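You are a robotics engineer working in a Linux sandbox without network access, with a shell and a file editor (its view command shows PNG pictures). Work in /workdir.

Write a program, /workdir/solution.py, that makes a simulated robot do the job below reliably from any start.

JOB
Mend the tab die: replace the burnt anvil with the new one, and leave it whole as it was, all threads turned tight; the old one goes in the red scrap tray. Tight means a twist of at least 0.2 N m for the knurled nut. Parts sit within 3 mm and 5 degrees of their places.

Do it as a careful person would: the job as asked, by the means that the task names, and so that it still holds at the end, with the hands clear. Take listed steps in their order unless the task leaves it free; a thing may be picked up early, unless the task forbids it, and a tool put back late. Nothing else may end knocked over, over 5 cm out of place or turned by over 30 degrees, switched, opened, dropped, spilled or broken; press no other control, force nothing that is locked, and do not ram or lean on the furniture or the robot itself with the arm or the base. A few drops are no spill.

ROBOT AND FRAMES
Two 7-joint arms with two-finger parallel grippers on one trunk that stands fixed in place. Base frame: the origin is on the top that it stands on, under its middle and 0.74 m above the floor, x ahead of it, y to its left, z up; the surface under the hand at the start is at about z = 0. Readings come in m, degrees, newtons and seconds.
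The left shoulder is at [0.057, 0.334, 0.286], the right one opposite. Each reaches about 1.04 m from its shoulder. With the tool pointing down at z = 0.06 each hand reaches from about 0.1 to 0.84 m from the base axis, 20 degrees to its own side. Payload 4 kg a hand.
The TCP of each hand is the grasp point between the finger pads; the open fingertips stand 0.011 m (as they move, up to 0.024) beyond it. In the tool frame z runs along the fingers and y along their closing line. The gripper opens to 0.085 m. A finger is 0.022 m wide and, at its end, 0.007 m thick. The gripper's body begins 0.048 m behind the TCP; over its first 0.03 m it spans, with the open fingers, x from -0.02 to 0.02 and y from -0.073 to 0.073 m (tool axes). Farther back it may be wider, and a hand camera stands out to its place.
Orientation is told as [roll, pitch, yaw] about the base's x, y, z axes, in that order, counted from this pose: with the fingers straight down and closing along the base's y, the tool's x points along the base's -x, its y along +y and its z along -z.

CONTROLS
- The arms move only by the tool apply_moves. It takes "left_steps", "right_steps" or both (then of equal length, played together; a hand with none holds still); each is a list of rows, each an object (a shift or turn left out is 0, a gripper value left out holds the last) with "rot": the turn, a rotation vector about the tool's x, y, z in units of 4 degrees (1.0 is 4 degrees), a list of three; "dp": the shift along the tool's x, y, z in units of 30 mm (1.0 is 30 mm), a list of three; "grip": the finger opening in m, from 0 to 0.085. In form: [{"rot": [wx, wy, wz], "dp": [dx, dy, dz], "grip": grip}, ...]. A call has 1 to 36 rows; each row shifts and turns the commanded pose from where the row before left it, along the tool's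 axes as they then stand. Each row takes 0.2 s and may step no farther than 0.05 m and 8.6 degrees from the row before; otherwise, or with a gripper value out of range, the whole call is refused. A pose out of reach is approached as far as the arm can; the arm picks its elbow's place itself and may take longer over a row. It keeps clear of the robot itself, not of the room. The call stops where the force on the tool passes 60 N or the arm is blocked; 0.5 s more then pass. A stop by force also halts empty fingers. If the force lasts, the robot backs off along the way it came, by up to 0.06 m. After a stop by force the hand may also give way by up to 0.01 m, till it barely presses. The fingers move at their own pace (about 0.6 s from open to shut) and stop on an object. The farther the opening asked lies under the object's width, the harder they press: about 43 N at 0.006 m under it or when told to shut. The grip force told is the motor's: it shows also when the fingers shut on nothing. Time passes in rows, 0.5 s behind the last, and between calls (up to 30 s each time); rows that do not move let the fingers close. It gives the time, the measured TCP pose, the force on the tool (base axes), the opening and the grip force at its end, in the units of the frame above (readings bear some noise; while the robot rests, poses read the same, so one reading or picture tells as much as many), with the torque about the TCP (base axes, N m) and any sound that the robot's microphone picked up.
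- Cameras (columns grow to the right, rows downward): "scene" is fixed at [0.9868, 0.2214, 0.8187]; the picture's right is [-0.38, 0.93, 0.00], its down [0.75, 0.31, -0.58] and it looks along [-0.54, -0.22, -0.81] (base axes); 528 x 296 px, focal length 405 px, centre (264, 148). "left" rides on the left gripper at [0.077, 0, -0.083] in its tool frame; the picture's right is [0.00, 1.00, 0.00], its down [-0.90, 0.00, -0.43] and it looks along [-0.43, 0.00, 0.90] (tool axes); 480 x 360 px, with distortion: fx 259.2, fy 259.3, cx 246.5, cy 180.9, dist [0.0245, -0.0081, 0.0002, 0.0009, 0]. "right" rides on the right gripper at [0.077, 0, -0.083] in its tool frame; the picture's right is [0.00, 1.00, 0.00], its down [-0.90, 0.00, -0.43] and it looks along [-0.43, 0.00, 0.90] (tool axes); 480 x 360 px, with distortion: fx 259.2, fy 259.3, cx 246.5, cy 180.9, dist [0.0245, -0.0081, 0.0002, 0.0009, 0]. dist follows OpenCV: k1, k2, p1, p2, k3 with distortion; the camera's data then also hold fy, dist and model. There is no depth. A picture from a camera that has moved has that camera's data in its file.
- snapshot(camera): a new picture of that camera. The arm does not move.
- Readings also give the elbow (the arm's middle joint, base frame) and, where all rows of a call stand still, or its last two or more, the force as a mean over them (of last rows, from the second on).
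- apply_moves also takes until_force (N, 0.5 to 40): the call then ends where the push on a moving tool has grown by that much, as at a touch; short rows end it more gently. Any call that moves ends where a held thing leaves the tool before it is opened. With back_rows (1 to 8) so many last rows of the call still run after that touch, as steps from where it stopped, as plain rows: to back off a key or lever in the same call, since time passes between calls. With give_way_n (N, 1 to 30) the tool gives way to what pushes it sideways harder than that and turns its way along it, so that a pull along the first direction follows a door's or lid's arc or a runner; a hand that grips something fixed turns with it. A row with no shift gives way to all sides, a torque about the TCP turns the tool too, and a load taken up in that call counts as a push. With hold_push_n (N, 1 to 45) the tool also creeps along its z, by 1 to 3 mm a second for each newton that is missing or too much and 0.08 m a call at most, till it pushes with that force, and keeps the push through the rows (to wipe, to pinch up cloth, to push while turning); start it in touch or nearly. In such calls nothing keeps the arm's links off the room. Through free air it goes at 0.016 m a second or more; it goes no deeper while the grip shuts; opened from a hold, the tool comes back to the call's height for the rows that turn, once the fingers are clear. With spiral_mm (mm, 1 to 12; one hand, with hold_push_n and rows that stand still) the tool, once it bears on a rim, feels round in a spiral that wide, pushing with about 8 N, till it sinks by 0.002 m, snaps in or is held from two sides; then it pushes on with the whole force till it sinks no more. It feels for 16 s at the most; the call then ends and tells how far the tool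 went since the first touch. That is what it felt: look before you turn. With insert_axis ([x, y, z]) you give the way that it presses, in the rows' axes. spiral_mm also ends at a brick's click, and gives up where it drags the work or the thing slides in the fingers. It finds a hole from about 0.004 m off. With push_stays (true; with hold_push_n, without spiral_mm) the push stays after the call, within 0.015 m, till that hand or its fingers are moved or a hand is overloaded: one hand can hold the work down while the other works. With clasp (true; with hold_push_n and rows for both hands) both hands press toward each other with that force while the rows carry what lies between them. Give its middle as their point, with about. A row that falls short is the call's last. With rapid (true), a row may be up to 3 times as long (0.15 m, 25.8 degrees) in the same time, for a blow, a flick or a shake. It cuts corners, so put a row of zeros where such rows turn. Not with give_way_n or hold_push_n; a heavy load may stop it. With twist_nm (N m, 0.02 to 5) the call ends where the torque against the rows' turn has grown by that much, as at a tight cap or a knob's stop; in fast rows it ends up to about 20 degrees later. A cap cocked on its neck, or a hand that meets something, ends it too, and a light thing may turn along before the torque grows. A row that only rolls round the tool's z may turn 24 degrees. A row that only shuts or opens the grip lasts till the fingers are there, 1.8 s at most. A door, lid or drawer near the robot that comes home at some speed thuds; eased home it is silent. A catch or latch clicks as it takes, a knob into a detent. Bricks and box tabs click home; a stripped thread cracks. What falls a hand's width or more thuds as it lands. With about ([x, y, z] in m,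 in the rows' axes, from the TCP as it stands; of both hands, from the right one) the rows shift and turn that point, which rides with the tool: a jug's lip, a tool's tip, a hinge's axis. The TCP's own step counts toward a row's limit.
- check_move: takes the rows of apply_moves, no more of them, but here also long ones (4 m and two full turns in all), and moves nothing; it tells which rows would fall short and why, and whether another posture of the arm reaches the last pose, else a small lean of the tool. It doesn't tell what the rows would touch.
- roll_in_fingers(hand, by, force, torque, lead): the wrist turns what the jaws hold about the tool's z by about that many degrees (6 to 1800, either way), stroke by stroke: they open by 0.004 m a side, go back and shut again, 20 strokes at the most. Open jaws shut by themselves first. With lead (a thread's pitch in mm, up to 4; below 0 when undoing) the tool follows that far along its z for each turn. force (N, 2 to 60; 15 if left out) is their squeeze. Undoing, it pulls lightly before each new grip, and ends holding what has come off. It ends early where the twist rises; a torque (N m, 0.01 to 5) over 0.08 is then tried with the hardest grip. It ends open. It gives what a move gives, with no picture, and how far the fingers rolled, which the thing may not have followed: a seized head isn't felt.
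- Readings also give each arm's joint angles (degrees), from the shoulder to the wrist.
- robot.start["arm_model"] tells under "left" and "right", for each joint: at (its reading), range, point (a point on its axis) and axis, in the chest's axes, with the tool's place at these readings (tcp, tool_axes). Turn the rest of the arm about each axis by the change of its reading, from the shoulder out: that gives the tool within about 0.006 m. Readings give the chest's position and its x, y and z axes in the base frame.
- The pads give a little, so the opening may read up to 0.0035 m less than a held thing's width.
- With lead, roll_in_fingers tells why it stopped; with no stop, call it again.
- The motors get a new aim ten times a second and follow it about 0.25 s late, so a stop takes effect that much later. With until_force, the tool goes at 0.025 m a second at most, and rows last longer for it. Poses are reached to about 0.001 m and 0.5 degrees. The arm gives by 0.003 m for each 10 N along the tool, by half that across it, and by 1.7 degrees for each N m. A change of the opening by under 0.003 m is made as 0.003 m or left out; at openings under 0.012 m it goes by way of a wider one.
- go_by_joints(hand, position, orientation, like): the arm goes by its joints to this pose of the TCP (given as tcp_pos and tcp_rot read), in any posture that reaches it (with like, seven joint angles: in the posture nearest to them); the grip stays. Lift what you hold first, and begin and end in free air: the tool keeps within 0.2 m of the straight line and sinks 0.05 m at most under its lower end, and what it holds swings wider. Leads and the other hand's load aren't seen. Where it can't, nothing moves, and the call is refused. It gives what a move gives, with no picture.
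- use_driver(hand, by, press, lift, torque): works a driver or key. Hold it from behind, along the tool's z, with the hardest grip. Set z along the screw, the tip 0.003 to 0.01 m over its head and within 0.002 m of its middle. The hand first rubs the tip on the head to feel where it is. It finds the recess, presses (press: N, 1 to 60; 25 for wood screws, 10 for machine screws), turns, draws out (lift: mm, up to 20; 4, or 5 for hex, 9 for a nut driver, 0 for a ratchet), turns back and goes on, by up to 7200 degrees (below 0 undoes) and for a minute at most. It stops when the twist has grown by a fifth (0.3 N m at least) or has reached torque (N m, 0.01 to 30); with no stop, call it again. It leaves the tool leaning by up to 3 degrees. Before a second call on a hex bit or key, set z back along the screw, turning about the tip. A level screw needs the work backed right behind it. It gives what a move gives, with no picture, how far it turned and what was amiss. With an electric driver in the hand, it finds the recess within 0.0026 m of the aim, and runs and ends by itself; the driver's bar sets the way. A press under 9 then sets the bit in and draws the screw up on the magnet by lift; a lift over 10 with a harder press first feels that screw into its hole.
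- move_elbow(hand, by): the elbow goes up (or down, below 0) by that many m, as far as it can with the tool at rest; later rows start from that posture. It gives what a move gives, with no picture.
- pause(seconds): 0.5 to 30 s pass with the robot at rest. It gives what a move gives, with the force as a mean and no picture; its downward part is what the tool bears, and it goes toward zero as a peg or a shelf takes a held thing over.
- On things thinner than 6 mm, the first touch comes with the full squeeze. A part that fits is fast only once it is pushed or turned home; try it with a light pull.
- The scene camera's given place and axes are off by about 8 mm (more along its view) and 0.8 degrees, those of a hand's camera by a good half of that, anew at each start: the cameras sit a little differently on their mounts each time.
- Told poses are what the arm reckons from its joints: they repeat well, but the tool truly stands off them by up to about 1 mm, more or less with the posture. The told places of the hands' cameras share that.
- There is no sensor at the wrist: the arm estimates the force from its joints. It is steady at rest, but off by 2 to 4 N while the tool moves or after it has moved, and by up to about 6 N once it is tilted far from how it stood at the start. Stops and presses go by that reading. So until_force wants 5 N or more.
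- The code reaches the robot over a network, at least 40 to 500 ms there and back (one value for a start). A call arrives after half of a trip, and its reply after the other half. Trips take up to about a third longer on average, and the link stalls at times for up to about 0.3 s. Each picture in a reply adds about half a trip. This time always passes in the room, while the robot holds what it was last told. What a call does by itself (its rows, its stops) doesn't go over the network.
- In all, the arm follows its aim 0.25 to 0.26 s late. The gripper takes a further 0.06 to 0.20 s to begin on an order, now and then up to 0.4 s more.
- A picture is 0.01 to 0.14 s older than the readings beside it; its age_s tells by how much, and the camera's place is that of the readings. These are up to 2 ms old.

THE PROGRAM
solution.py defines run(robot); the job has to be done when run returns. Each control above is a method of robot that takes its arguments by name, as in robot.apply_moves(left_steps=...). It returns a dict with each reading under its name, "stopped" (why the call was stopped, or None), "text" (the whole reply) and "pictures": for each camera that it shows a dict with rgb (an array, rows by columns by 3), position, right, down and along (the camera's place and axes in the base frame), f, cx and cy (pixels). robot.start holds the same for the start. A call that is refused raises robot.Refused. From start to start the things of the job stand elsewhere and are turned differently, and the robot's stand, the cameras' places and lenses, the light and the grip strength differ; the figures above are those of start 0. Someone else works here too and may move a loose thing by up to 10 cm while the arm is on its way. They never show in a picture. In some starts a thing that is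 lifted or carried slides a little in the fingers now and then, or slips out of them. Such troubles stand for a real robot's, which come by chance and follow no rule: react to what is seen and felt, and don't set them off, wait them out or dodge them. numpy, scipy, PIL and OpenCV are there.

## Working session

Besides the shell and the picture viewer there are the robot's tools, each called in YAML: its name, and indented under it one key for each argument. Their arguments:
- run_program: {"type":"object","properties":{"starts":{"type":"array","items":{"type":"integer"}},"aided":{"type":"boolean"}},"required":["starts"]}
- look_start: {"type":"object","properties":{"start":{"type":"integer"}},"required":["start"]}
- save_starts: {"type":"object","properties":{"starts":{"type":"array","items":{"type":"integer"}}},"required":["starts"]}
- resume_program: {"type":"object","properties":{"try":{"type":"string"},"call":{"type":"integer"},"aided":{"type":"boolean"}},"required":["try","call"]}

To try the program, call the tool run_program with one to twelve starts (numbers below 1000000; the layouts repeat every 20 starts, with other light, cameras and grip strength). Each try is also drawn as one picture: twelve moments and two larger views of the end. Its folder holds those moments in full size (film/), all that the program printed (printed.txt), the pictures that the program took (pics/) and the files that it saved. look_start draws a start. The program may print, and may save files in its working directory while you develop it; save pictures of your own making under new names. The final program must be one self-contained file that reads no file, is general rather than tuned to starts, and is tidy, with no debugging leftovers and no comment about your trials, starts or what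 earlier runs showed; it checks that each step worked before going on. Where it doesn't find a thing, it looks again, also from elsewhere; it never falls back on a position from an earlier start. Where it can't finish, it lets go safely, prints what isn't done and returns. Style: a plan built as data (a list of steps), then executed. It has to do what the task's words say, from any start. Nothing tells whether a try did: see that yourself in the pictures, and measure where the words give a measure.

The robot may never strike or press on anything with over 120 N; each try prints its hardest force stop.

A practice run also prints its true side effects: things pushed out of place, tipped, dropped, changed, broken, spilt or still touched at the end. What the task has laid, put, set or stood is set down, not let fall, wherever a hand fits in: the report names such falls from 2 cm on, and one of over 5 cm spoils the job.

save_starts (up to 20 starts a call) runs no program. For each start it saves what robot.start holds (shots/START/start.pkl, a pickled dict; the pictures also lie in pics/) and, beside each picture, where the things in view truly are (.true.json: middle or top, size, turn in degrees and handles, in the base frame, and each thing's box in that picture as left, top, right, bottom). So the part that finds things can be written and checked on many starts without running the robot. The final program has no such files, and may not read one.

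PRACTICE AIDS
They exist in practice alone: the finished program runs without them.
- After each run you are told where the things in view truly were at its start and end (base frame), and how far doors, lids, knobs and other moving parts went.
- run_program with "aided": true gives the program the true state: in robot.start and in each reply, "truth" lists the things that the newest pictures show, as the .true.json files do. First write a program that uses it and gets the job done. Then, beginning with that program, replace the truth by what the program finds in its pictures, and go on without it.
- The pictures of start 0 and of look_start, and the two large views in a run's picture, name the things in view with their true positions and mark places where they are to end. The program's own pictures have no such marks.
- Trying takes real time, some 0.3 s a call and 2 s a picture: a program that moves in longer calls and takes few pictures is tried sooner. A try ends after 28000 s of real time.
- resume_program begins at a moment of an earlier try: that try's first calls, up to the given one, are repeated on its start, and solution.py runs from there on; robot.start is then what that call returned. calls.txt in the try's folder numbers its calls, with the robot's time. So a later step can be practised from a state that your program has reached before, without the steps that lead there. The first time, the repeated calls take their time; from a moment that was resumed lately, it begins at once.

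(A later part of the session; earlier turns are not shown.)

View /workdir/v/scenes0.png

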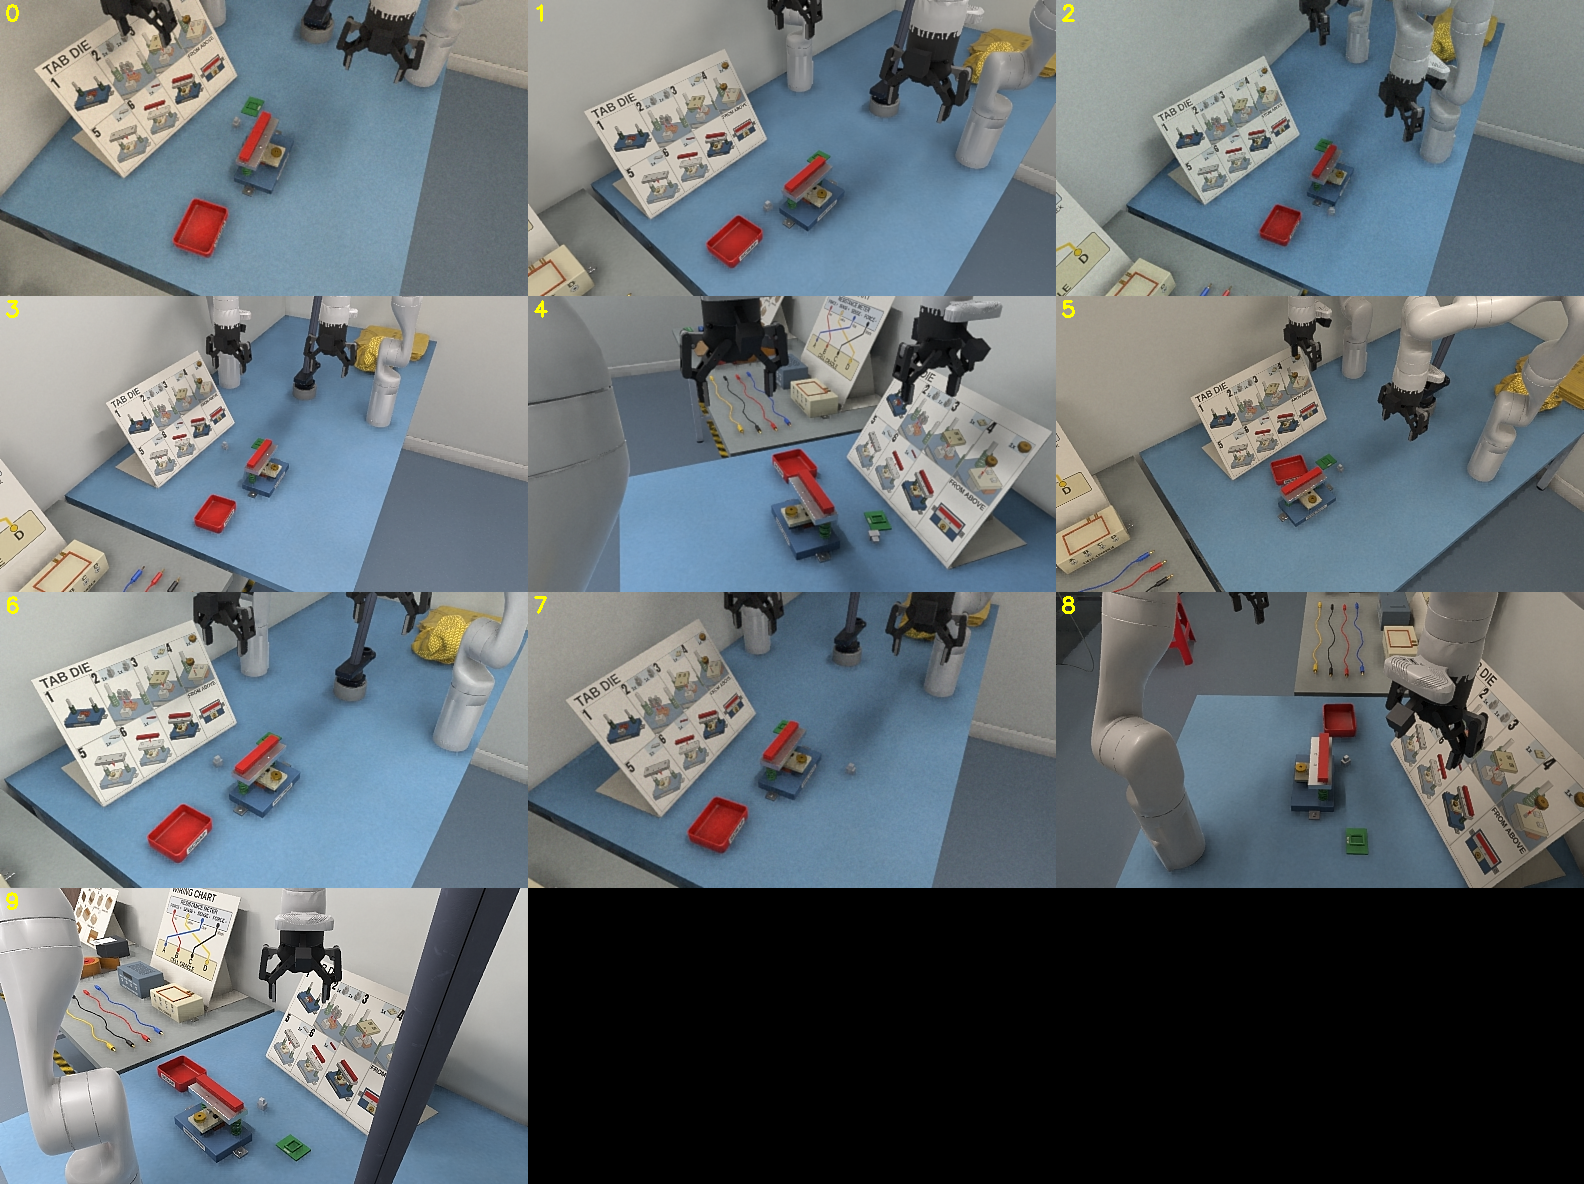

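View /workdir/v/scenes1.png

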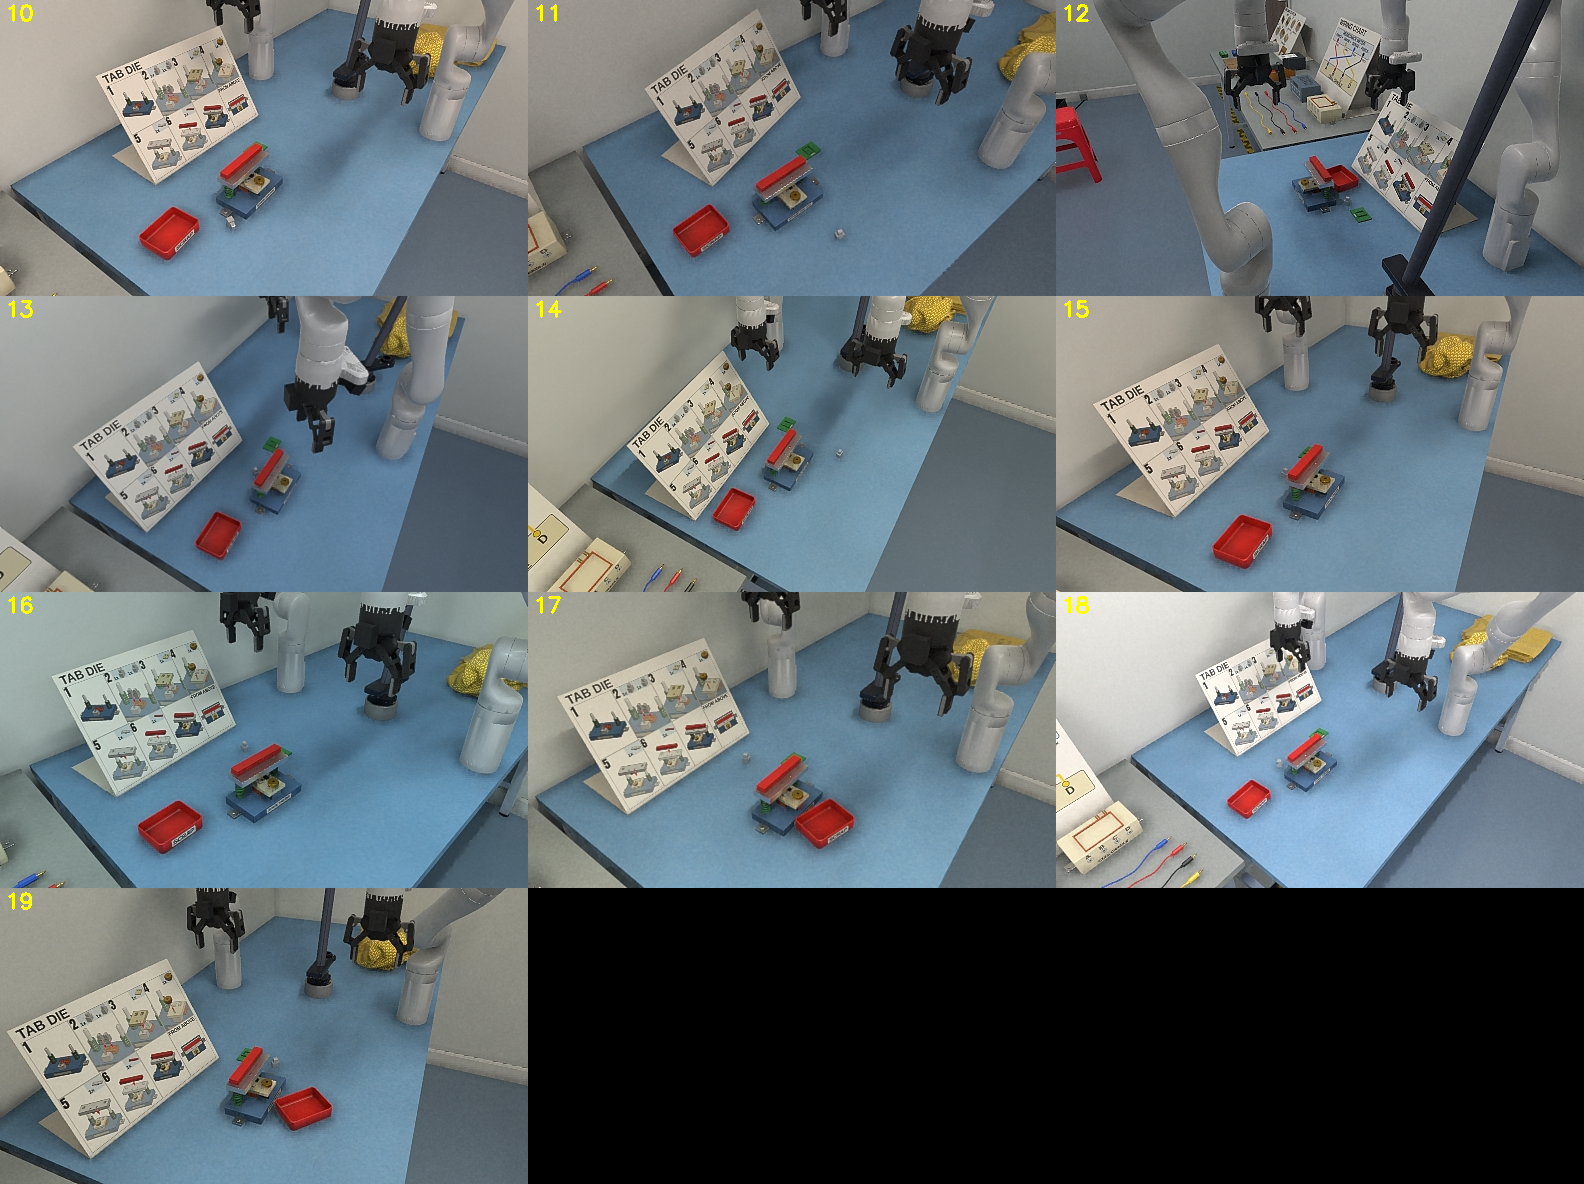

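```bash
cd /workdir; python3 -c "
import json,pickle
for i in range(20):
    T={}
    for c in ('scene','left','right'):
        for t in json.load(open(f'shots/{i}/pics/000_{c}.true.json'))['things']: T[t['name']]=t
    d=pickle.load(open(f'shots/{i}/start.pkl','rb'))
    print('---',i,d['left_tcp_pos'],d['left_tcp_rot'],d['right_tcp_pos'],d['right_tcp_rot'],d['chest position'],d['pictures']['left']['f'],d['pictures']['right']['f'], d['pictures']['scene']['position'])
    for n in sorted(T):
        t=T[n]; print('   ',n,t.get('centre',t.get('top')),t['size'],t['yaw'],t.get('tilt'))
"
```

```text
--- 0 [0.41, 0.208, 0.2932] [0.0, 0.0, 0.0] [0.4926, -0.2287, 0.2999] [0.0, 0.0, 0.0] [0.0, -0.0, 0.2858] 259.2 259.2 [0.9868 0.2214 0.8187]
    anvil [0.511, 0.025, 0.038] [0.014, 0.02, 0.028] -180.0 0
    anvil holder [0.35, -0.065, 0.005] [0.06, 0.044, 0.01] 180.0 0
    burnt anvil [0.489, 0.025, 0.038] [0.014, 0.02, 0.028] -180.0 0
    die leaflet [0.441, -0.297, 0.133] [0.42, 0.193, 0.265] 165.0 0
    keeper plate [0.5, 0.041, 0.044] [0.052, 0.061, 0.008] -180.0 0
    knurled nut [0.5, 0.058, 0.055] [0.026, 0.026, 0.014] -180.0 0
    new anvil [0.423, -0.079, 0.014] [0.014, 0.02, 0.028] -96.0 0
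    red scrap tray [0.715, -0.03, 0.004] [0.104, 0.079] -177.0 None
    scrap tray [0.715, -0.03, 0.015] [0.11, 0.085, 0.03] -177.0 0
    stop bar [0.5, 0.007, 0.096] [0.136, 0.022, 0.014] 180.0 0
    upper die shoe [0.5, 0.013, 0.073] [0.144, 0.048, 0.026] -180.0 0
--- 1 [0.4671, 0.2779, 0.3712] [0.0, -0.1, 0.0] [0.3651, -0.09, 0.3833] [0.0, 0.0, 0.0] [0.0, -0.0, 0.2858] 259.2 259.2 [1.0223 0.4726 0.736 ]
    anvil [0.511, 0.075, 0.038] [0.014, 0.02, 0.028] -180.0 0
    anvil holder [0.35, -0.015, 0.005] [0.06, 0.044, 0.01] 180.0 0
    burnt anvil [0.489, 0.075, 0.038] [0.014, 0.02, 0.028] -180.0 0
    die leaflet [0.592, -0.294, 0.133] [0.42, 0.193, 0.265] 179.0 0
    keeper plate [0.5, 0.091, 0.044] [0.052, 0.061, 0.008] -180.0 0
    knurled nut [0.5, 0.108, 0.055] [0.026, 0.026, 0.014] -180.0 0
    new anvil [0.587, 0.003, 0.014] [0.014, 0.02, 0.028] 86.0 0
    red scrap tray [0.715, 0.02, 0.004] [0.104, 0.079] -177.0 None
    stop bar [0.5, 0.057, 0.096] [0.136, 0.022, 0.014] 180.0 0
    upper die shoe [0.5, 0.063, 0.073] [0.144, 0.048, 0.026] -180.0 0
--- 2 [0.3515, 0.5196, 0.3639] [0.0, -0.1, -0.1] [0.3748, 0.034, 0.3496] [0.0, 0.0, -0.1] [-0.0001, -0.0001, 0.2857] 259.2 259.2 [0.7659 1.1363 0.9757]
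    anvil [0.45, 0.343, 0.038] [0.014, 0.02, 0.028] -135.0 0
    anvil holder [0.4, 0.166, 0.005] [0.06, 0.044, 0.01] -135.0 0
    burnt anvil [0.434, 0.328, 0.038] [0.014, 0.02, 0.028] -135.0 0
    die leaflet [0.691, 0.107, 0.133] [0.42, 0.193, 0.265] -150.0 0
    keeper plate [0.431, 0.347, 0.044] [0.052, 0.061, 0.008] -135.0 0
    knurled nut [0.419, 0.359, 0.055] [0.026, 0.026, 0.014] -135.0 0
    new anvil [0.48, 0.451, 0.014] [0.014, 0.02, 0.028] -115.0 0
    red scrap tray [0.633, 0.449, 0.004] [0.104, 0.079] -132.0 None
    stop bar [0.455, 0.323, 0.096] [0.136, 0.022, 0.014] -135.0 0
    upper die shoe [0.45, 0.327, 0.073] [0.144, 0.048, 0.026] -135.0 0
--- 3 [0.4115, 0.2047, 0.3513] [0.0, 0.1, 0.0] [0.4493, -0.098, 0.308] [0.0, 0.0, 0.0] [-0.0001, -0.0001, 0.2859] 259.2 259.2 [1.4365 0.4876 0.889 ]
    anvil holder [0.4, -0.015, 0.005] [0.06, 0.044, 0.01] 180.0 0
    die leaflet [0.524, -0.276, 0.133] [0.42, 0.193, 0.265] 174.0 0
    keeper plate [0.55, 0.091, 0.044] [0.052, 0.061, 0.008] -180.0 0
    knurled nut [0.55, 0.108, 0.055] [0.026, 0.026, 0.014] -180.0 0
    new anvil [0.474, -0.117, 0.014] [0.014, 0.02, 0.028] 171.0 0
    red scrap tray [0.765, 0.02, 0.004] [0.104, 0.079] -177.0 None
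    stop bar [0.55, 0.057, 0.096] [0.136, 0.022, 0.014] 180.0 0
    upper die shoe [0.55, 0.063, 0.073] [0.144, 0.048, 0.026] -180.0 0
--- 4 [0.43, 0.1639, 0.3584] [0.0, -0.2, 0.0] [0.4262, -0.1732, 0.3074] [0.0, 0.0, -0.1] [0.0001, -0.0001, 0.2858] 259.2 259.2 [-0.0972  0.2785  0.5776]
    anvil holder [0.467, -0.128, 0.005] [0.06, 0.044, 0.01] 168.0 0
    die leaflet [0.51, -0.277, 0.133] [0.42, 0.193, 0.265] 179.0 0
    keeper plate [0.5, 0.041, 0.044] [0.052, 0.061, 0.008] -180.0 0
    knurled nut [0.5, 0.058, 0.055] [0.026, 0.026, 0.014] -180.0 0
    new anvil [0.42, -0.092, 0.007] [0.014, 0.02, 0.028] 163.0 90
    red scrap tray [0.715, -0.03, 0.004] [0.104, 0.079] -177.0 None
    scrap tray [0.715, -0.03, 0.015] [0.11, 0.085, 0.03] -177.0 0
    stop bar [0.5, 0.007, 0.096] [0.136, 0.022, 0.014] 180.0 0
    upper die shoe [0.5, 0.013, 0.073] [0.144, 0.048, 0.026] -180.0 0
--- 5 [0.4054, 0.2186, 0.3415] [0.0, 0.1, 0.3] [0.433, -0.1531, 0.3352] [0.1, 0.0, 0.1] [0.0, -0.0001, 0.2857] 259.2 259.2 [0.9977 0.6491 1.0813]
    anvil holder [0.45, -0.015, 0.005] [0.06, 0.044, 0.01] 180.0 0
    die leaflet [0.54, -0.252, 0.133] [0.42, 0.193, 0.265] -175.0 0
    keeper plate [0.6, 0.091, 0.044] [0.052, 0.061, 0.008] -180.0 0
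    knurled nut [0.6, 0.108, 0.055] [0.026, 0.026, 0.014] -180.0 0
    new anvil [0.435, 0.042, 0.014] [0.014, 0.02, 0.028] -172.0 0
    red scrap tray [0.575, -0.053, 0.004] [0.104, 0.079] 161.0 None
    scrap tray [0.575, -0.053, 0.015] [0.11, 0.085, 0.03] 161.0 0
    stop bar [0.6, 0.057, 0.096] [0.136, 0.022, 0.014] 180.0 0
    upper die shoe [0.6, 0.063, 0.073] [0.144, 0.048, 0.026] -180.0 0
--- 6 [0.3351, 0.1713, 0.3843] [0.0, 0.0, 0.0] [0.4434, -0.1203, 0.2983] [0.0, -0.1, 0.1] [0.0002, 0.0001, 0.2857] 259.2 259.2 [1.0509 0.4086 0.6765]
    anvil holder [0.35, -0.065, 0.005] [0.06, 0.044, 0.01] 180.0 0
    die leaflet [0.54, -0.299, 0.133] [0.42, 0.193, 0.265] 174.0 0
    keeper plate [0.5, 0.041, 0.044] [0.052, 0.061, 0.008] -180.0 0
    knurled nut [0.5, 0.058, 0.055] [0.026, 0.026, 0.014] -180.0 0
    new anvil [0.503, -0.114, 0.014] [0.014, 0.02, 0.028] 77.0 0
    red scrap tray [0.715, -0.03, 0.004] [0.104, 0.079] -177.0 None
    scrap tray [0.715, -0.03, 0.015] [0.11, 0.085, 0.03] -177.0 0
    stop bar [0.5, 0.007, 0.096] [0.136, 0.022, 0.014] 180.0 0
    upper die shoe [0.5, 0.013, 0.073] [0.144, 0.048, 0.026] -180.0 0
--- 7 [0.4534, 0.3005, 0.2965] [-0.1, -0.1, 0.0] [0.4514, -0.087, 0.2834] [0.0, 0.0, 0.0] [-0.0, 0.0001, 0.2857] 259.2 259.2 [1.2026 0.3971 0.677 ]
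    anvil [0.611, 0.075, 0.038] [0.014, 0.02, 0.028] -180.0 0
    anvil holder [0.45, -0.015, 0.005] [0.06, 0.044, 0.01] 180.0 0
    burnt anvil [0.589, 0.075, 0.038] [0.014, 0.02, 0.028] -180.0 0
    die leaflet [0.641, -0.211, 0.133] [0.42, 0.193, 0.265] -179.0 0
    keeper plate [0.6, 0.091, 0.044] [0.052, 0.061, 0.008] -180.0 0
    knurled nut [0.6, 0.108, 0.055] [0.026, 0.026, 0.014] -180.0 0
    new anvil [0.537, 0.209, 0.014] [0.014, 0.02, 0.028] -6.0 0
    red scrap tray [0.815, 0.02, 0.004] [0.104, 0.079] -177.0 None
    stop bar [0.6, 0.057, 0.096] [0.136, 0.022, 0.014] 180.0 0
    upper die shoe [0.6, 0.063, 0.073] [0.144, 0.048, 0.026] -180.0 0
--- 8 [0.4642, 0.6011, 0.2796] [0.1, 0.0, 0.0] [0.3753, 0.0205, 0.2997] [-0.1, -0.1, 0.0] [0.0001, 0.0, 0.2858] 259.2 259.2 [-0.0415 -0.1922  0.7321]
    anvil holder [0.329, 0.095, 0.005] [0.06, 0.044, 0.01] -135.0 0
    black plug [0.717, 0.568, 0.007] [0.013, 0.013, 0.054] 135.0 90
    blue plug [0.796, 0.505, 0.007] [0.013, 0.013, 0.054] 135.0 90
    die leaflet [0.582, -0.001, 0.133] [0.42, 0.193, 0.265] -119.0 0
    keeper plate [0.36, 0.276, 0.044] [0.052, 0.061, 0.008] -135.0 0
    knurled nut [0.348, 0.288, 0.055] [0.026, 0.026, 0.014] -135.0 0
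    new anvil [0.468, 0.262, 0.014] [0.014, 0.02, 0.028] -96.0 0
    red plug [0.749, 0.529, 0.007] [0.013, 0.013, 0.054] 135.0 90
    red scrap tray [0.562, 0.378, 0.004] [0.104, 0.079] -132.0 None
    scrap tray [0.562, 0.378, 0.015] [0.11, 0.085, 0.03] -132.0 0
    stop bar [0.384, 0.252, 0.096] [0.136, 0.022, 0.014] -135.0 0
    upper die shoe [0.38, 0.257, 0.073] [0.144, 0.048, 0.026] -135.0 0
    yellow plug [0.694, 0.616, 0.007] [0.013, 0.013, 0.054] 135.0 90
--- 9 [0.4111, 0.6332, 0.3075] [0.0, 0.0, 0.0] [0.3714, 0.0591, 0.3076] [0.1, 0.0, 0.0] [-0.0002, -0.0001, 0.2856] 259.2 259.2 [-0.3228  0.0845  0.6118]
    anvil holder [0.293, 0.06, 0.005] [0.06, 0.044, 0.01] -135.0 0
    black plug [0.681, 0.532, 0.007] [0.013, 0.013, 0.054] 135.0 90
    die leaflet [0.529, -0.07, 0.133] [0.42, 0.193, 0.265] -143.0 0
    keeper plate [0.325, 0.241, 0.044] [0.052, 0.061, 0.008] -135.0 0
    knurled nut [0.313, 0.253, 0.055] [0.026, 0.026, 0.014] -135.0 0
    new anvil [0.418, 0.131, 0.014] [0.014, 0.02, 0.028] 145.0 0
    red scrap tray [0.527, 0.343, 0.004] [0.104, 0.079] -132.0 None
    scrap tray [0.527, 0.343, 0.015] [0.11, 0.085, 0.03] -132.0 0
    stop bar [0.349, 0.217, 0.096] [0.136, 0.022, 0.014] -135.0 0
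    upper die shoe [0.344, 0.221, 0.073] [0.144, 0.048, 0.026] -135.0 0
    yellow plug [0.659, 0.58, 0.007] [0.013, 0.013, 0.054] 135.0 90
--- 10 [0.4729, 0.2672, 0.3106] [0.0, 0.0, 0.0] [0.4398, -0.1342, 0.3512] [0.0, 0.0, 0.0] [-0.0001, -0.0001, 0.2859] 259.2 259.2 [1.1403 0.4627 0.6845]
    anvil [0.611, 0.025, 0.038] [0.014, 0.02, 0.028] -180.0 0
    anvil holder [0.45, -0.065, 0.005] [0.06, 0.044, 0.01] 180.0 0
    burnt anvil [0.589, 0.025, 0.038] [0.014, 0.02, 0.028] -180.0 0
    die leaflet [0.506, -0.271, 0.133] [0.42, 0.193, 0.265] 177.0 0
    keeper plate [0.6, 0.041, 0.044] [0.052, 0.061, 0.008] -180.0 0
    knurled nut [0.6, 0.058, 0.055] [0.026, 0.026, 0.014] -180.0 0
    new anvil [0.713, 0.061, 0.01] [0.014, 0.02, 0.028] -27.0 90
    red scrap tray [0.815, -0.03, 0.004] [0.104, 0.079] -177.0 None
    stop bar [0.6, 0.007, 0.096] [0.136, 0.022, 0.014] 180.0 0
    upper die shoe [0.6, 0.013, 0.073] [0.144, 0.048, 0.026] -180.0 0
--- 11 [0.3979, 0.2307, 0.3682] [0.0, 0.0, 0.0] [0.3665, -0.0838, 0.3416] [0.2, 0.2, -0.3] [-0.0002, -0.0, 0.2859] 259.2 259.2 [0.9338 0.5135 0.8359]
    anvil holder [0.45, -0.015, 0.005] [0.06, 0.044, 0.01] 180.0 0
    die leaflet [0.551, -0.233, 0.133] [0.42, 0.193, 0.265] -163.0 0
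    keeper plate [0.6, 0.091, 0.044] [0.052, 0.061, 0.008] -180.0 0
    knurled nut [0.6, 0.108, 0.055] [0.026, 0.026, 0.014] -180.0 0
    new anvil [0.569, 0.234, 0.014] [0.014, 0.02, 0.028] -105.0 0
    red scrap tray [0.815, 0.02, 0.004] [0.104, 0.079] -177.0 None
    stop bar [0.6, 0.057, 0.096] [0.136, 0.022, 0.014] 180.0 0
    upper die shoe [0.6, 0.063, 0.073] [0.144, 0.048, 0.026] -180.0 0
--- 12 [0.4109, 0.2062, 0.3809] [0.0, 0.0, 0.0] [0.4247, -0.1765, 0.3137] [0.1, 0.0, 0.0] [0.0002, 0.0002, 0.2858] 259.2 259.2 [-0.4985  0.3915  0.7595]
    anvil holder [0.35, -0.065, 0.005] [0.06, 0.044, 0.01] 180.0 0
    die leaflet [0.407, -0.267, 0.133] [0.42, 0.193, 0.265] -176.0 0
    keeper plate [0.5, 0.041, 0.044] [0.052, 0.061, 0.008] -180.0 0
    knurled nut [0.5, 0.058, 0.055] [0.026, 0.026, 0.014] -180.0 0
    new anvil [0.413, -0.051, 0.014] [0.014, 0.02, 0.028] -46.0 0
    red scrap tray [0.537, -0.079, 0.004] [0.104, 0.079] -170.0 None
    scrap tray [0.537, -0.079, 0.015] [0.11, 0.085, 0.03] -170.0 0
    stop bar [0.5, 0.007, 0.096] [0.136, 0.022, 0.014] 180.0 0
    upper die shoe [0.5, 0.013, 0.073] [0.144, 0.048, 0.026] -180.0 0
--- 13 [0.4416, 0.4808, 0.3531] [-0.1, 0.1, 0.0] [0.3741, 0.0307, 0.3492] [0.0, 0.0, 0.1] [-0.0, -0.0, 0.2859] 259.2 259.2 [0.6453 0.8868 0.8338]
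    anvil holder [0.435, 0.201, 0.005] [0.06, 0.044, 0.01] -135.0 0
    keeper plate [0.466, 0.382, 0.044] [0.052, 0.061, 0.008] -135.0 0
    knurled nut [0.454, 0.394, 0.055] [0.026, 0.026, 0.014] -135.0 0
    new anvil [0.519, 0.304, 0.014] [0.014, 0.02, 0.028] 6.0 0
    red scrap tray [0.668, 0.484, 0.004] [0.104, 0.079] -132.0 None
    scrap tray [0.668, 0.484, 0.015] [0.11, 0.085, 0.03] -132.0 0
    stop bar [0.49, 0.358, 0.096] [0.136, 0.022, 0.014] -135.0 0
    upper die shoe [0.486, 0.363, 0.073] [0.144, 0.048, 0.026] -135.0 0
--- 14 [0.4125, 0.203, 0.3501] [0.0, 0.0, 0.0] [0.4378, -0.1408, 0.2807] [0.0, -0.1, 0.0] [0.0001, -0.0001, 0.2859] 259.2 259.2 [1.1903 0.4039 1.0735]
    anvil [0.561, 0.025, 0.038] [0.014, 0.02, 0.028] -180.0 0
    anvil holder [0.4, -0.065, 0.005] [0.06, 0.044, 0.01] 180.0 0
    burnt anvil [0.539, 0.025, 0.038] [0.014, 0.02, 0.028] -180.0 0
    die leaflet [0.638, -0.211, 0.133] [0.42, 0.193, 0.265] -179.0 0
    keeper plate [0.55, 0.041, 0.044] [0.052, 0.061, 0.008] -180.0 0
    knurled nut [0.55, 0.058, 0.055] [0.026, 0.026, 0.014] -180.0 0
    new anvil [0.43, 0.149, 0.014] [0.014, 0.02, 0.028] -94.0 0
    red scrap tray [0.765, -0.03, 0.004] [0.104, 0.079] -177.0 None
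    scrap tray [0.765, -0.03, 0.015] [0.11, 0.085, 0.03] -177.0 0
    stop bar [0.55, 0.007, 0.096] [0.136, 0.022, 0.014] 180.0 0
    upper die shoe [0.55, 0.013, 0.073] [0.144, 0.048, 0.026] -180.0 0
--- 15 [0.4314, 0.1593, 0.3311] [0.0, 0.0, 0.0] [0.4391, -0.1376, 0.3484] [0.0, -0.2, -0.1] [0.0, -0.0001, 0.2856] 259.2 259.2 [1.2455 0.3657 0.6335]
    anvil holder [0.45, -0.065, 0.005] [0.06, 0.044, 0.01] 180.0 0
    die leaflet [0.613, -0.325, 0.133] [0.42, 0.193, 0.265] -178.0 0
    keeper plate [0.6, 0.041, 0.044] [0.052, 0.061, 0.008] -180.0 0
    knurled nut [0.6, 0.058, 0.055] [0.026, 0.026, 0.014] -180.0 0
    new anvil [0.573, -0.071, 0.014] [0.014, 0.02, 0.028] -10.0 0
    red scrap tray [0.815, -0.03, 0.004] [0.104, 0.079] -177.0 None
    stop bar [0.6, 0.007, 0.096] [0.136, 0.022, 0.014] 180.0 0
    upper die shoe [0.6, 0.013, 0.073] [0.144, 0.048, 0.026] -180.0 0
--- 16 [0.4204, 0.1874, 0.2974] [0.0, 0.0, 0.1] [0.434, -0.1516, 0.2987] [0.0, 0.0, 0.0] [-0.0, 0.0001, 0.2856] 259.2 259.2 [1.0699 0.5489 0.6245]
    anvil [0.561, 0.025, 0.038] [0.014, 0.02, 0.028] -180.0 0
    anvil holder [0.4, -0.065, 0.005] [0.06, 0.044, 0.01] 180.0 0
    burnt anvil [0.539, 0.025, 0.038] [0.014, 0.02, 0.028] -180.0 0
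    die leaflet [0.598, -0.332, 0.133] [0.42, 0.193, 0.265] -173.0 0
    keeper plate [0.55, 0.041, 0.044] [0.052, 0.061, 0.008] -180.0 0
    knurled nut [0.55, 0.058, 0.055] [0.026, 0.026, 0.014] -180.0 0
    new anvil [0.45, -0.146, 0.014] [0.014, 0.02, 0.028] -9.0 0
    red scrap tray [0.765, -0.03, 0.004] [0.104, 0.079] -177.0 None
    stop bar [0.55, 0.007, 0.096] [0.136, 0.022, 0.014] 180.0 0
    upper die shoe [0.55, 0.013, 0.073] [0.144, 0.048, 0.026] -180.0 0
--- 17 [0.4722, 0.2694, 0.3645] [0.0, 0.0, 0.0] [0.3537, -0.1273, 0.3784] [0.0, 0.0, 0.0] [-0.0001, -0.0001, 0.2858] 259.2 259.2 [1.0524 0.455  0.7038]
    anvil [0.511, 0.025, 0.038] [0.014, 0.02, 0.028] -180.0 0
    anvil holder [0.35, -0.065, 0.005] [0.06, 0.044, 0.01] 180.0 0
    burnt anvil [0.489, 0.025, 0.038] [0.014, 0.02, 0.028] -180.0 0
    die leaflet [0.531, -0.347, 0.133] [0.42, 0.193, 0.265] 179.0 0
    keeper plate [0.5, 0.041, 0.044] [0.052, 0.061, 0.008] -180.0 0
    knurled nut [0.5, 0.058, 0.055] [0.026, 0.026, 0.014] -180.0 0
    new anvil [0.428, -0.167, 0.014] [0.014, 0.02, 0.028] -157.0 0
    red scrap tray [0.501, 0.134, 0.004] [0.104, 0.079] 165.0 None
    scrap tray [0.501, 0.134, 0.015] [0.11, 0.085, 0.03] 165.0 0
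    stop bar [0.5, 0.007, 0.096] [0.136, 0.022, 0.014] 180.0 0
    upper die shoe [0.5, 0.013, 0.073] [0.144, 0.048, 0.026] -180.0 0
--- 18 [0.4427, 0.3163, 0.3467] [-0.1, -0.1, 0.1] [0.4531, -0.0804, 0.3007] [0.1, 0.0, -0.3] [-0.0, -0.0001, 0.2858] 259.2 259.2 [1.2163 0.6893 0.9847]
    anvil [0.561, 0.075, 0.038] [0.014, 0.02, 0.028] -180.0 0
    anvil holder [0.4, -0.015, 0.005] [0.06, 0.044, 0.01] 180.0 0
    burnt anvil [0.539, 0.075, 0.038] [0.014, 0.02, 0.028] -180.0 0
    die leaflet [0.448, -0.24, 0.133] [0.42, 0.193, 0.265] 177.0 0
    keeper plate [0.55, 0.091, 0.044] [0.052, 0.061, 0.008] -180.0 0
    knurled nut [0.55, 0.108, 0.055] [0.026, 0.026, 0.014] -180.0 0
    new anvil [0.598, -0.016, 0.014] [0.014, 0.02, 0.028] 39.0 0
    red scrap tray [0.765, 0.02, 0.004] [0.104, 0.079] -177.0 None
    scrap tray [0.765, 0.02, 0.015] [0.11, 0.085, 0.03] -177.0 0
    stop bar [0.55, 0.057, 0.096] [0.136, 0.022, 0.014] 180.0 0
    upper die shoe [0.55, 0.063, 0.073] [0.144, 0.048, 0.026] -180.0 0
--- 19 [0.3944, 0.237, 0.3128] [0.0, 0.0, 0.0] [0.4366, -0.1445, 0.3084] [0.0, 0.0, 0.1] [-0.0001, 0.0, 0.2859] 259.2 259.2 [1.2711 0.3568 0.6733]
    anvil holder [0.45, -0.065, 0.005] [0.06, 0.044, 0.01] 180.0 0
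    die leaflet [0.682, -0.266, 0.133] [0.42, 0.193, 0.265] 170.0 0
    keeper plate [0.6, 0.041, 0.044] [0.052, 0.061, 0.008] -180.0 0
    knurled nut [0.6, 0.058, 0.055] [0.026, 0.026, 0.014] -180.0 0
    new anvil [0.464, 0.024, 0.014] [0.014, 0.02, 0.028] -138.0 0
    red scrap tray [0.604, 0.151, 0.004] [0.104, 0.079] -40.0 None
    scrap tray [0.604, 0.151, 0.015] [0.11, 0.085, 0.03] -40.0 0
    stop bar [0.6, 0.007, 0.096] [0.136, 0.022, 0.014] 180.0 0
    upper die shoe [0.6, 0.013, 0.073] [0.144, 0.048, 0.026] -180.0 0
```

```bash
mkdir -p /workdir/dev; cd /workdir; cat > dev/base.py <<'EOF'
import math, time, json, pickle
import numpy as np, cv2
from scipy.spatial.transform import Rotation as Rot

DOWN = np.diag([-1.0, 1.0, -1.0])
def Rz(a): return Rot.from_euler('z', a, degrees=True).as_matrix()
def Ry(a): return Rot.from_euler('y', a, degrees=True).as_matrix()
def Rx(a): return Rot.from_euler('x', a, degrees=True).as_matrix()
def rpy2R(r): return Rot.from_euler('xyz', r, degrees=True).as_matrix() @ DOWN
def R2rpy(R): return list(Rot.from_matrix(R @ DOWN).as_euler('xyz', degrees=True))

class Arm:
    def __init__(s, robot, hand):
        s.r = robot; s.h = hand; s.last = robot.start
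        s.p, s.R = s.meas()
    def meas(s):
        return np.array(s.last[s.h + '_tcp_pos'], float), rpy2R(s.last[s.h + '_tcp_rot'])
    def rows(s, pts, step=0.045, ang=8.0):
        p, R = s.p, s.R; out = []
        for q, Q in pts:
            q = np.array(q, float)
            Q = R if Q is None else Q
            w = Rot.from_matrix(R.T @ Q).as_rotvec()
            n = max(1, int(math.ceil(max(np.linalg.norm(q - p) / step, np.degrees(np.linalg.norm(w)) / ang))))
            d = (q - p) / n; dR = Rot.from_rotvec(w / n).as_matrix()
            for i in range(n):
                out.append({'dp': list(map(float, R.T @ d / 0.03)), 'rot': list(map(float, np.degrees(w / n) / 4))})
                R = R @ dR
            p = q
        return out, p, R
    def go(s, *pts, step=0.045, ang=8.0, grip=None, **kw):
        s.p, s.R = s.meas()
        rows, p, R = s.rows(pts, step, ang)
        if grip is not None: rows[0]['grip'] = grip
        for i in range(0, len(rows), 36):
            s.last = s.r.apply_moves(**{s.h + '_steps': rows[i:i + 36]}, **kw)
            if s.last['stopped']: break
        mp, mR = s.meas()
        print('go', s.h, np.round(p, 4), 'err', np.round((mp - p) * 1000, 1), 'ang %.2f' % np.degrees(np.linalg.norm(Rot.from_matrix(mR.T @ R).as_rotvec())), 'F', s.last[s.h + '_wrist_force'], 'gap', s.last[s.h + '_finger_gap'], s.last['stopped'], list(s.last['pictures']), s.last[s.h + '_joint angles'])
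        return s.last
    def grip(s, g):
        s.last = s.r.apply_moves(**{s.h + '_steps': [{'grip': g}]})
        print('grip', g, s.last[s.h + '_finger_gap'], s.last[s.h + '_grasp_force'], s.last[s.h + '_wrist_force'], s.last['stopped'])
        return s.last

CAM_P = np.array([0.077, 0, -0.083])
CAM_R = np.array([[0, 1, 0], [-0.903, 0, -0.4297], [-0.4297, 0, 0.903]]).T
def look_pose(eye, at, down_hint):
    z = np.array(at, float) - eye; z /= np.linalg.norm(z)
    x = np.cross(down_hint, z); x /= np.linalg.norm(x)
    y = np.cross(z, x)
    R = np.stack([x, y, z], 1) @ CAM_R.T
    R = Rot.from_matrix(R).as_matrix()
    return np.array(eye) - R @ CAM_P, R
EOF
cat dev/base.py > solution.py; cat >> solution.py <<'EOF'

def run(robot):
    L = Arm(robot, 'left'); Rr = Arm(robot, 'right')
    print(robot.start.get('truth'))
    r = Rr.go(([0.35, -0.35, 0.45], None))
    print(r['text'])
    print(r.keys())
    # leaflet
    c = np.array([0.441, -0.297, 0.133]); Rl = Rz(165 - 180)
    n = Rl @ np.array([0, 0.85, 0.52]); u = Rl @ np.array([1, 0, 0]); up = Rl @ np.array([0, -0.52, 0.85])
    for du, dv, dist in [(0, 0.02, 0.33), (0.12, 0.06, 0.2), (0.0, 0.06, 0.2), (-0.12, 0.06, 0.2), (-0.12, -0.05, 0.22), (0.0, -0.05, 0.22), (0.12, -0.05, 0.22)]:
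        at = c + u * du + up * dv + n * 0.02
        eye = at + n * dist + np.array([0, 0, 0.04])
        p, R = look_pose(eye, at, up)
        print(np.round(p, 3), np.round(R2rpy(R)))
        L.go((p, R))
    L.go(([0.45, 0.1, 0.3], DOWN))
EOF
```

```text
(no output)
```

run_program:
  starts: [0]
  aided: true

```text
start 0: the program ran to its end; ended at 15 s after 9 calls; force stops 0; side effects: none; picture: runs/002_start0/film.png
truly, at the start (base frame, m): anvil middle [0.511, 0.025, 0.038], turned -180.0 degrees; new anvil middle [0.423, -0.079, 0.014], turned -96.0 degrees; keeper plate middle [0.5, 0.041, 0.044], turned -180.0 degrees; upper die shoe middle [0.5, 0.013, 0.073], turned -180.0 degrees; knurled nut middle [0.5, 0.058, 0.055], turned -180.0 degrees; stop bar middle [0.5, 0.007, 0.096], turned 180.0 degrees; burnt anvil middle [0.489, 0.025, 0.038], turned -180.0 degrees; red scrap tray top [0.715, -0.03, 0.004], turned -177.0 degrees; die leaflet middle [0.441, -0.297, 0.133], turned 165.0 degrees; anvil holder middle [0.35, -0.065, 0.005], turned 180.0 degrees; scrap tray middle [0.715, -0.03, 0.015], turned -177.0 degrees
truly, at the end (base frame, m): anvil middle [0.511, 0.025, 0.038], turned -180.0 degrees; new anvil middle [0.423, -0.079, 0.014], turned -96.0 degrees; keeper plate middle [0.5, 0.041, 0.044], turned -180.0 degrees; upper die shoe middle [0.5, 0.013, 0.073], turned -180.0 degrees; knurled nut middle [0.5, 0.058, 0.055], turned -180.0 degrees; stop bar middle [0.5, 0.007, 0.096], turned 180.0 degrees; burnt anvil middle [0.489, 0.025, 0.038], turned -180.0 degrees; red scrap tray top [0.715, -0.03, 0.004], turned -177.0 degrees; anvil holder middle [0.35, -0.065, 0.005], turned 180.0 degrees; die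 leaflet middle [0.441, -0.297, 0.133], turned 165.0 degrees; scrap tray middle [0.715, -0.03, 0.015], turned -177.0 degrees
eft_joint angles: [-34.4, 29.0, -80.5, 96.7, 29.1, 79.5, 129.5]
left_elbow: [0.2181, 0.4511, 0.6571]
right_tcp_pos: [0.35, -0.3505, 0.4496]
right_tcp_rot: [0.1, -0.1, 0.0]
right_wrist_force: [-0.2, 2.8, -0.5]
right_moment: [-0.09, -0.11, -0.13]
right_finger_gap: 0.0851
right_grasp_force: 0.1
right_joint angles: [-94.2, 9.1, -101.6, 81.5, 9.0, 100.1, 174.0]
right_elbow: [0.0429, -0.3892, 0.702]
right joints allow a turn about the tool's z of: [360.0, -40.0]
chest position: [0.0, -0.0, 0.2858]
chest axes: [[1.0, 0.0, 0.0], [0.0, 1.0, 0.0], [0.0, 0.0, 1.0]]
dict_keys(['stopped', 'text', 'time', 'left_tcp_pos', 'left_tcp_rot', 'left_wrist_force', 'left_moment', 'left_finger_gap', 'left_grasp_force', 'left_joint angles', 'left_elbow', 'right_tcp_pos', 'right_tcp_rot', 'right_wrist_force', 'right_moment', 'right_finger_gap', 'right_grasp_force', 'right_joint angles', 'right_elbow', "right joints allow a turn about the tool's z of", 'chest position', 'chest axes', 'truth', 'pictures'])
[ 0.488 -0.123  0.334] [   0.  -28. -105.]
go left [ 0.4877 -0.1227  0.334 ] err [-15.7  66.5  -8.6] ang 21.50 F [-2.2, 0.3, 0.6] gap 0.0851 None [] [8.3, 76.8, -132.4, 72.3, 85.4, 111.0, 175.4]
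[ 0.57  -0.278  0.294] [   0.  -24. -105.]
go left [ 0.5702 -0.2783  0.2944] err [-97.1 217.4  30.9] ang 21.17 F [-1.5, 1.3, 3.0] gap 0.0851 None [] [12.7, 80.0, -140.2, 71.8, 93.1, 117.5, 175.1]
[ 0.454 -0.247  0.294] [   0.  -24. -105.]
go left [ 0.4543 -0.2473  0.2944] err [ 16.8 182.3  29.7] ang 20.69 F [-1.4, 0.2, 2.2] gap 0.0851 None [] [13.1, 80.0, -139.8, 71.5, 93.1, 117.2, 175.4]
[ 0.338 -0.216  0.294] [   0.  -24. -105.]
go left [ 0.3384 -0.2162  0.2944] err [ 99.7 113.6  20.6] ang 15.63 F [0.5, 1.0, 1.3] gap 0.0851 None [] [15.8, 79.4, -135.2, 72.8, 90.2, 112.7, 175.6]
[ 0.357 -0.145  0.213] [   0.  -25. -105.]
go left [ 0.3575 -0.1451  0.2126] err [45.8 24.4 56.5] ang 9.58 F [-2.9, 1.1, 1.2] gap 0.0851 None [] [16.9, 84.8, -133.7, 81.4, 90.8, 109.5, 175.1]
[ 0.473 -0.176  0.213] [   0.  -25. -105.]
go left [ 0.4734 -0.1761  0.2126] err [-70.1  55.5  56.6] ang 9.65 F [-2.7, 1.1, 1.1] gap 0.0851 None [] [16.9, 84.8, -133.7, 81.3, 90.7, 109.5, 175.2]
[ 0.589 -0.207  0.213] [   0.  -25. -105.]
go left [ 0.5893 -0.2072  0.2126] err [-184.6   87.1   55.3] ang 9.65 F [-3.8, 0.8, 0.5] gap 0.0851 None [] [16.7, 85.0, -133.6, 81.3, 90.8, 109.4, 175.4]
go left [0.45 0.1  0.3 ] err [-0.2 -0.1  0.9] ang 0.35 F [-1.0, 0.1, 1.7] gap 0.0851 None [] [-9.9, 52.5, -96.4, 80.7, 53.2, 100.9, 103.3]
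```

```bash
cd /workdir; cat dev/base.py > solution.py; cat >> solution.py <<'EOF'

def run(robot):
    L = Arm(robot, 'left'); Rr = Arm(robot, 'right')
    L.go(([0.35, 0.45, 0.35], None))
    Rr.go(([0.48, -0.12, 0.36], None))
    c = np.array([0.441, -0.297, 0.133]); Rl = Rz(165 - 180)
    n = Rl @ np.array([0, 0.85, 0.52]); u = Rl @ np.array([1, 0, 0]); up = Rl @ np.array([0, -0.52, 0.85])
    for du, dv, dist in [(0, 0.02, 0.33), (0.12, 0.06, 0.2), (0.0, 0.06, 0.2), (-0.12, 0.06, 0.2), (-0.12, -0.05, 0.22), (0.0, -0.05, 0.22), (0.12, -0.05, 0.22)]:
        at = c + u * du + up * dv + n * 0.02
        eye = at + n * dist + np.array([0, 0, 0.04])
        p, R = look_pose(eye, at, up)
        print(np.round(p, 3), np.round(R2rpy(R)))
        Rr.go((p, R))
        r = robot.snapshot(camera='right')
    print(r['text'])
    Rr.go(([0.45, -0.1, 0.3], DOWN))
EOF
```

```text
(no output)
```

run_program:
  starts: [0]
  aided: true

```text
start 0: the program ran to its end; ended at 23 s after 17 calls; force stops 0; side effects: none; picture: runs/003_start0/film.png
truly, at the start (base frame, m): anvil middle [0.511, 0.025, 0.038], turned -180.0 degrees; new anvil middle [0.423, -0.079, 0.014], turned -96.0 degrees; keeper plate middle [0.5, 0.041, 0.044], turned -180.0 degrees; upper die shoe middle [0.5, 0.013, 0.073], turned -180.0 degrees; knurled nut middle [0.5, 0.058, 0.055], turned -180.0 degrees; stop bar middle [0.5, 0.007, 0.096], turned 180.0 degrees; burnt anvil middle [0.489, 0.025, 0.038], turned -180.0 degrees; red scrap tray top [0.715, -0.03, 0.004], turned -177.0 degrees; die leaflet middle [0.441, -0.297, 0.133], turned 165.0 degrees; anvil holder middle [0.35, -0.065, 0.005], turned 180.0 degrees; scrap tray middle [0.715, -0.03, 0.015],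 turned -177.0 degrees
truly, at the end (base frame, m): anvil middle [0.511, 0.025, 0.038], turned -180.0 degrees; new anvil middle [0.423, -0.079, 0.014], turned -96.0 degrees; keeper plate middle [0.5, 0.041, 0.044], turned -180.0 degrees; upper die shoe middle [0.5, 0.013, 0.073], turned -180.0 degrees; knurled nut middle [0.5, 0.058, 0.055], turned -180.0 degrees; stop bar middle [0.5, 0.007, 0.096], turned 180.0 degrees; burnt anvil middle [0.489, 0.025, 0.038], turned -180.0 degrees; red scrap tray top [0.715, -0.03, 0.004], turned -177.0 degrees; die leaflet middle [0.441, -0.297, 0.133], turned 165.0 degrees; anvil holder middle [0.35, -0.065, 0.005], turned 180.0 degrees; scrap tray middle [0.715, -0.03, 0.015], turned -177.0 degrees
go left [0.35 0.45 0.35] err [ 1.1 -0.3  0.1] ang 0.00 F [-0.3, 1.4, 0.2] gap 0.0851 None [] [-86.5, 35.1, -106.8, 96.6, 33.5, 94.1, 159.0]
go right [ 0.48 -0.12  0.36] err [-0.4  0.3  0.2] ang 0.20 F [0.0, 0.7, 0.0] gap 0.0851 None [] [-4.8, 31.8, -59.2, 68.2, 27.1, 93.9, 131.7]
[ 0.488 -0.123  0.334] [   0.  -28. -105.]
go right [ 0.4877 -0.1227  0.334 ] err [ 0.9  0.1 -0.5] ang 0.19 F [0.1, 3.2, 0.3] gap 0.0851 None [] [26.8, 41.1, -23.7, 51.1, 30.1, 113.9, 33.0]
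[ 0.57  -0.278  0.294] [   0.  -24. -105.]
go right [ 0.5702 -0.2783  0.2944] err [ 0.2  1.1 -1.1] ang 0.40 F [0.5, 2.7, -0.3] gap 0.0851 None [] [6.7, 40.4, -24.3, 58.6, 33.4, 100.4, 48.5]
[ 0.454 -0.247  0.294] [   0.  -24. -105.]
go right [ 0.4543 -0.2473  0.2944] err [-0.1 -1.2 -0.3] ang 0.27 F [-0.3, 2.2, 0.6] gap 0.0851 None [] [8.1, 26.7, -27.1, 82.4, 27.3, 92.8, 37.2]
[ 0.338 -0.216  0.294] [   0.  -24. -105.]
go right [ 0.3384 -0.2162  0.2944] err [-0.1  0.2 -0. ] ang 0.28 F [0.5, 2.8, -0.6] gap 0.0851 None [] [13.5, 16.3, -30.7, 97.5, 20.4, 90.2, 26.4]
[ 0.357 -0.145  0.213] [   0.  -25. -105.]
go right [ 0.3575 -0.1451  0.2126] err [-0.4  0.1 -0.1] ang 0.30 F [-0.3, 2.5, -0.1] gap 0.0851 None [] [22.3, 30.6, -31.2, 94.7, 24.3, 84.0, 13.8]
[ 0.473 -0.176  0.213] [   0.  -25. -105.]
go right [ 0.4734 -0.1761  0.2126] err [ 0.8 -0.3  0.3] ang 0.28 F [0.1, 2.4, -0.8] gap 0.0851 None [] [16.6, 38.5, -27.0, 79.2, 29.9, 88.7, 26.3]
[ 0.589 -0.207  0.213] [   0.  -25. -105.]
go right [ 0.5893 -0.2072  0.2126] err [ 0.2 -0.1  0.2] ang 0.29 F [0.2, 2.5, -0.4] gap 0.0851 None [] [14.2, 50.0, -23.3, 55.3, 34.2, 96.9, 40.5]
taken
go right [ 0.45 -0.1   0.3 ] err [-1.5 -0.3  0.5] ang 0.37 F [-0.4, -0.1, 0.0] gap 0.0851 None [] [-6.7, 32.9, -64.1, 81.6, 29.8, 83.5, 123.2]
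```

```bash
cd /workdir; ls -R runs/003_start0 | head -70; cat runs/003_start0/calls.txt; cat > dev/mont.py <<'EOF'
import sys, cv2, numpy as np, os
# usage: mont.py out cols scale rot files...
out, cols, sc, rot = sys.argv[1], int(sys.argv[2]), float(sys.argv[3]), int(sys.argv[4])
ims=[]
for f in sys.argv[5:]:
    im=cv2.imread(f)
    if rot: im=im[::-1,::-1].copy()
    im=cv2.resize(im,None,fx=sc,fy=sc,interpolation=cv2.INTER_CUBIC)
    cv2.putText(im,'/'.join(f.split('/')[-3:]),(5,15),0,0.5,(0,255,255),1)
    ims.append(im)
H=max(i.shape[0] for i in ims); W=max(i.shape[1] for i in ims)
ims=[cv2.copyMakeBorder(i,0,H-i.shape[0],0,W-i.shape[1],0) for i in ims]
while len(ims)%cols: ims.append(ims[0]*0)
cv2.imwrite(out,np.vstack([np.hstack(ims[i:i+cols]) for i in range(0,len(ims),cols)]))
EOF
f=($(ls runs/003_start0/pics/*right.png)); echo ${f[@]}; python3 dev/mont.py v/a.png 2 2 1 ${f[@]:1:4}; python3 dev/mont.py v/b.png 2 2 1 ${f[@]:5:4}
```

```text
runs/003_start0:
calls.txt
film
film.png
pics
printed.txt
solution.py

runs/003_start0/film:
00_0s.png
01_0s.png
02_7s.png
03_7s.png
04_12s.png
05_12s.png
06_18s.png
07_18s.png
08_23s.png
09_23s.png
10_23s.png
11_23s.png

runs/003_start0/pics:
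000_left.json
000_left.png
000_right.json
000_right.png
000_scene.json
000_scene.png
005_right.json
005_right.png
007_right.json
007_right.png
010_right.json
010_right.png
012_right.json
012_right.png
014_right.json
014_right.png
017_right.json
017_right.png
019_right.json
019_right.png
1 2.6 s apply_moves
2 3.9 s apply_moves
3 7.3 s apply_moves
4 7.5 s snapshot
5 10.1 s apply_moves
6 10.3 s snapshot
7 12.4 s apply_moves
8 12.6 s snapshot
9 14.2 s apply_moves
10 14.4 s snapshot
11 15.9 s apply_moves
12 16.1 s snapshot
13 17.6 s apply_moves
14 17.9 s snapshot
15 19.2 s apply_moves
16 19.4 s snapshot
17 23.1 s apply_moves
runs/003_start0/pics/000_right.png runs/003_start0/pics/005_right.png runs/003_start0/pics/007_right.png runs/003_start0/pics/010_right.png runs/003_start0/pics/012_right.png runs/003_start0/pics/014_right.png runs/003_start0/pics/017_right.png runs/003_start0/pics/019_right.png
```

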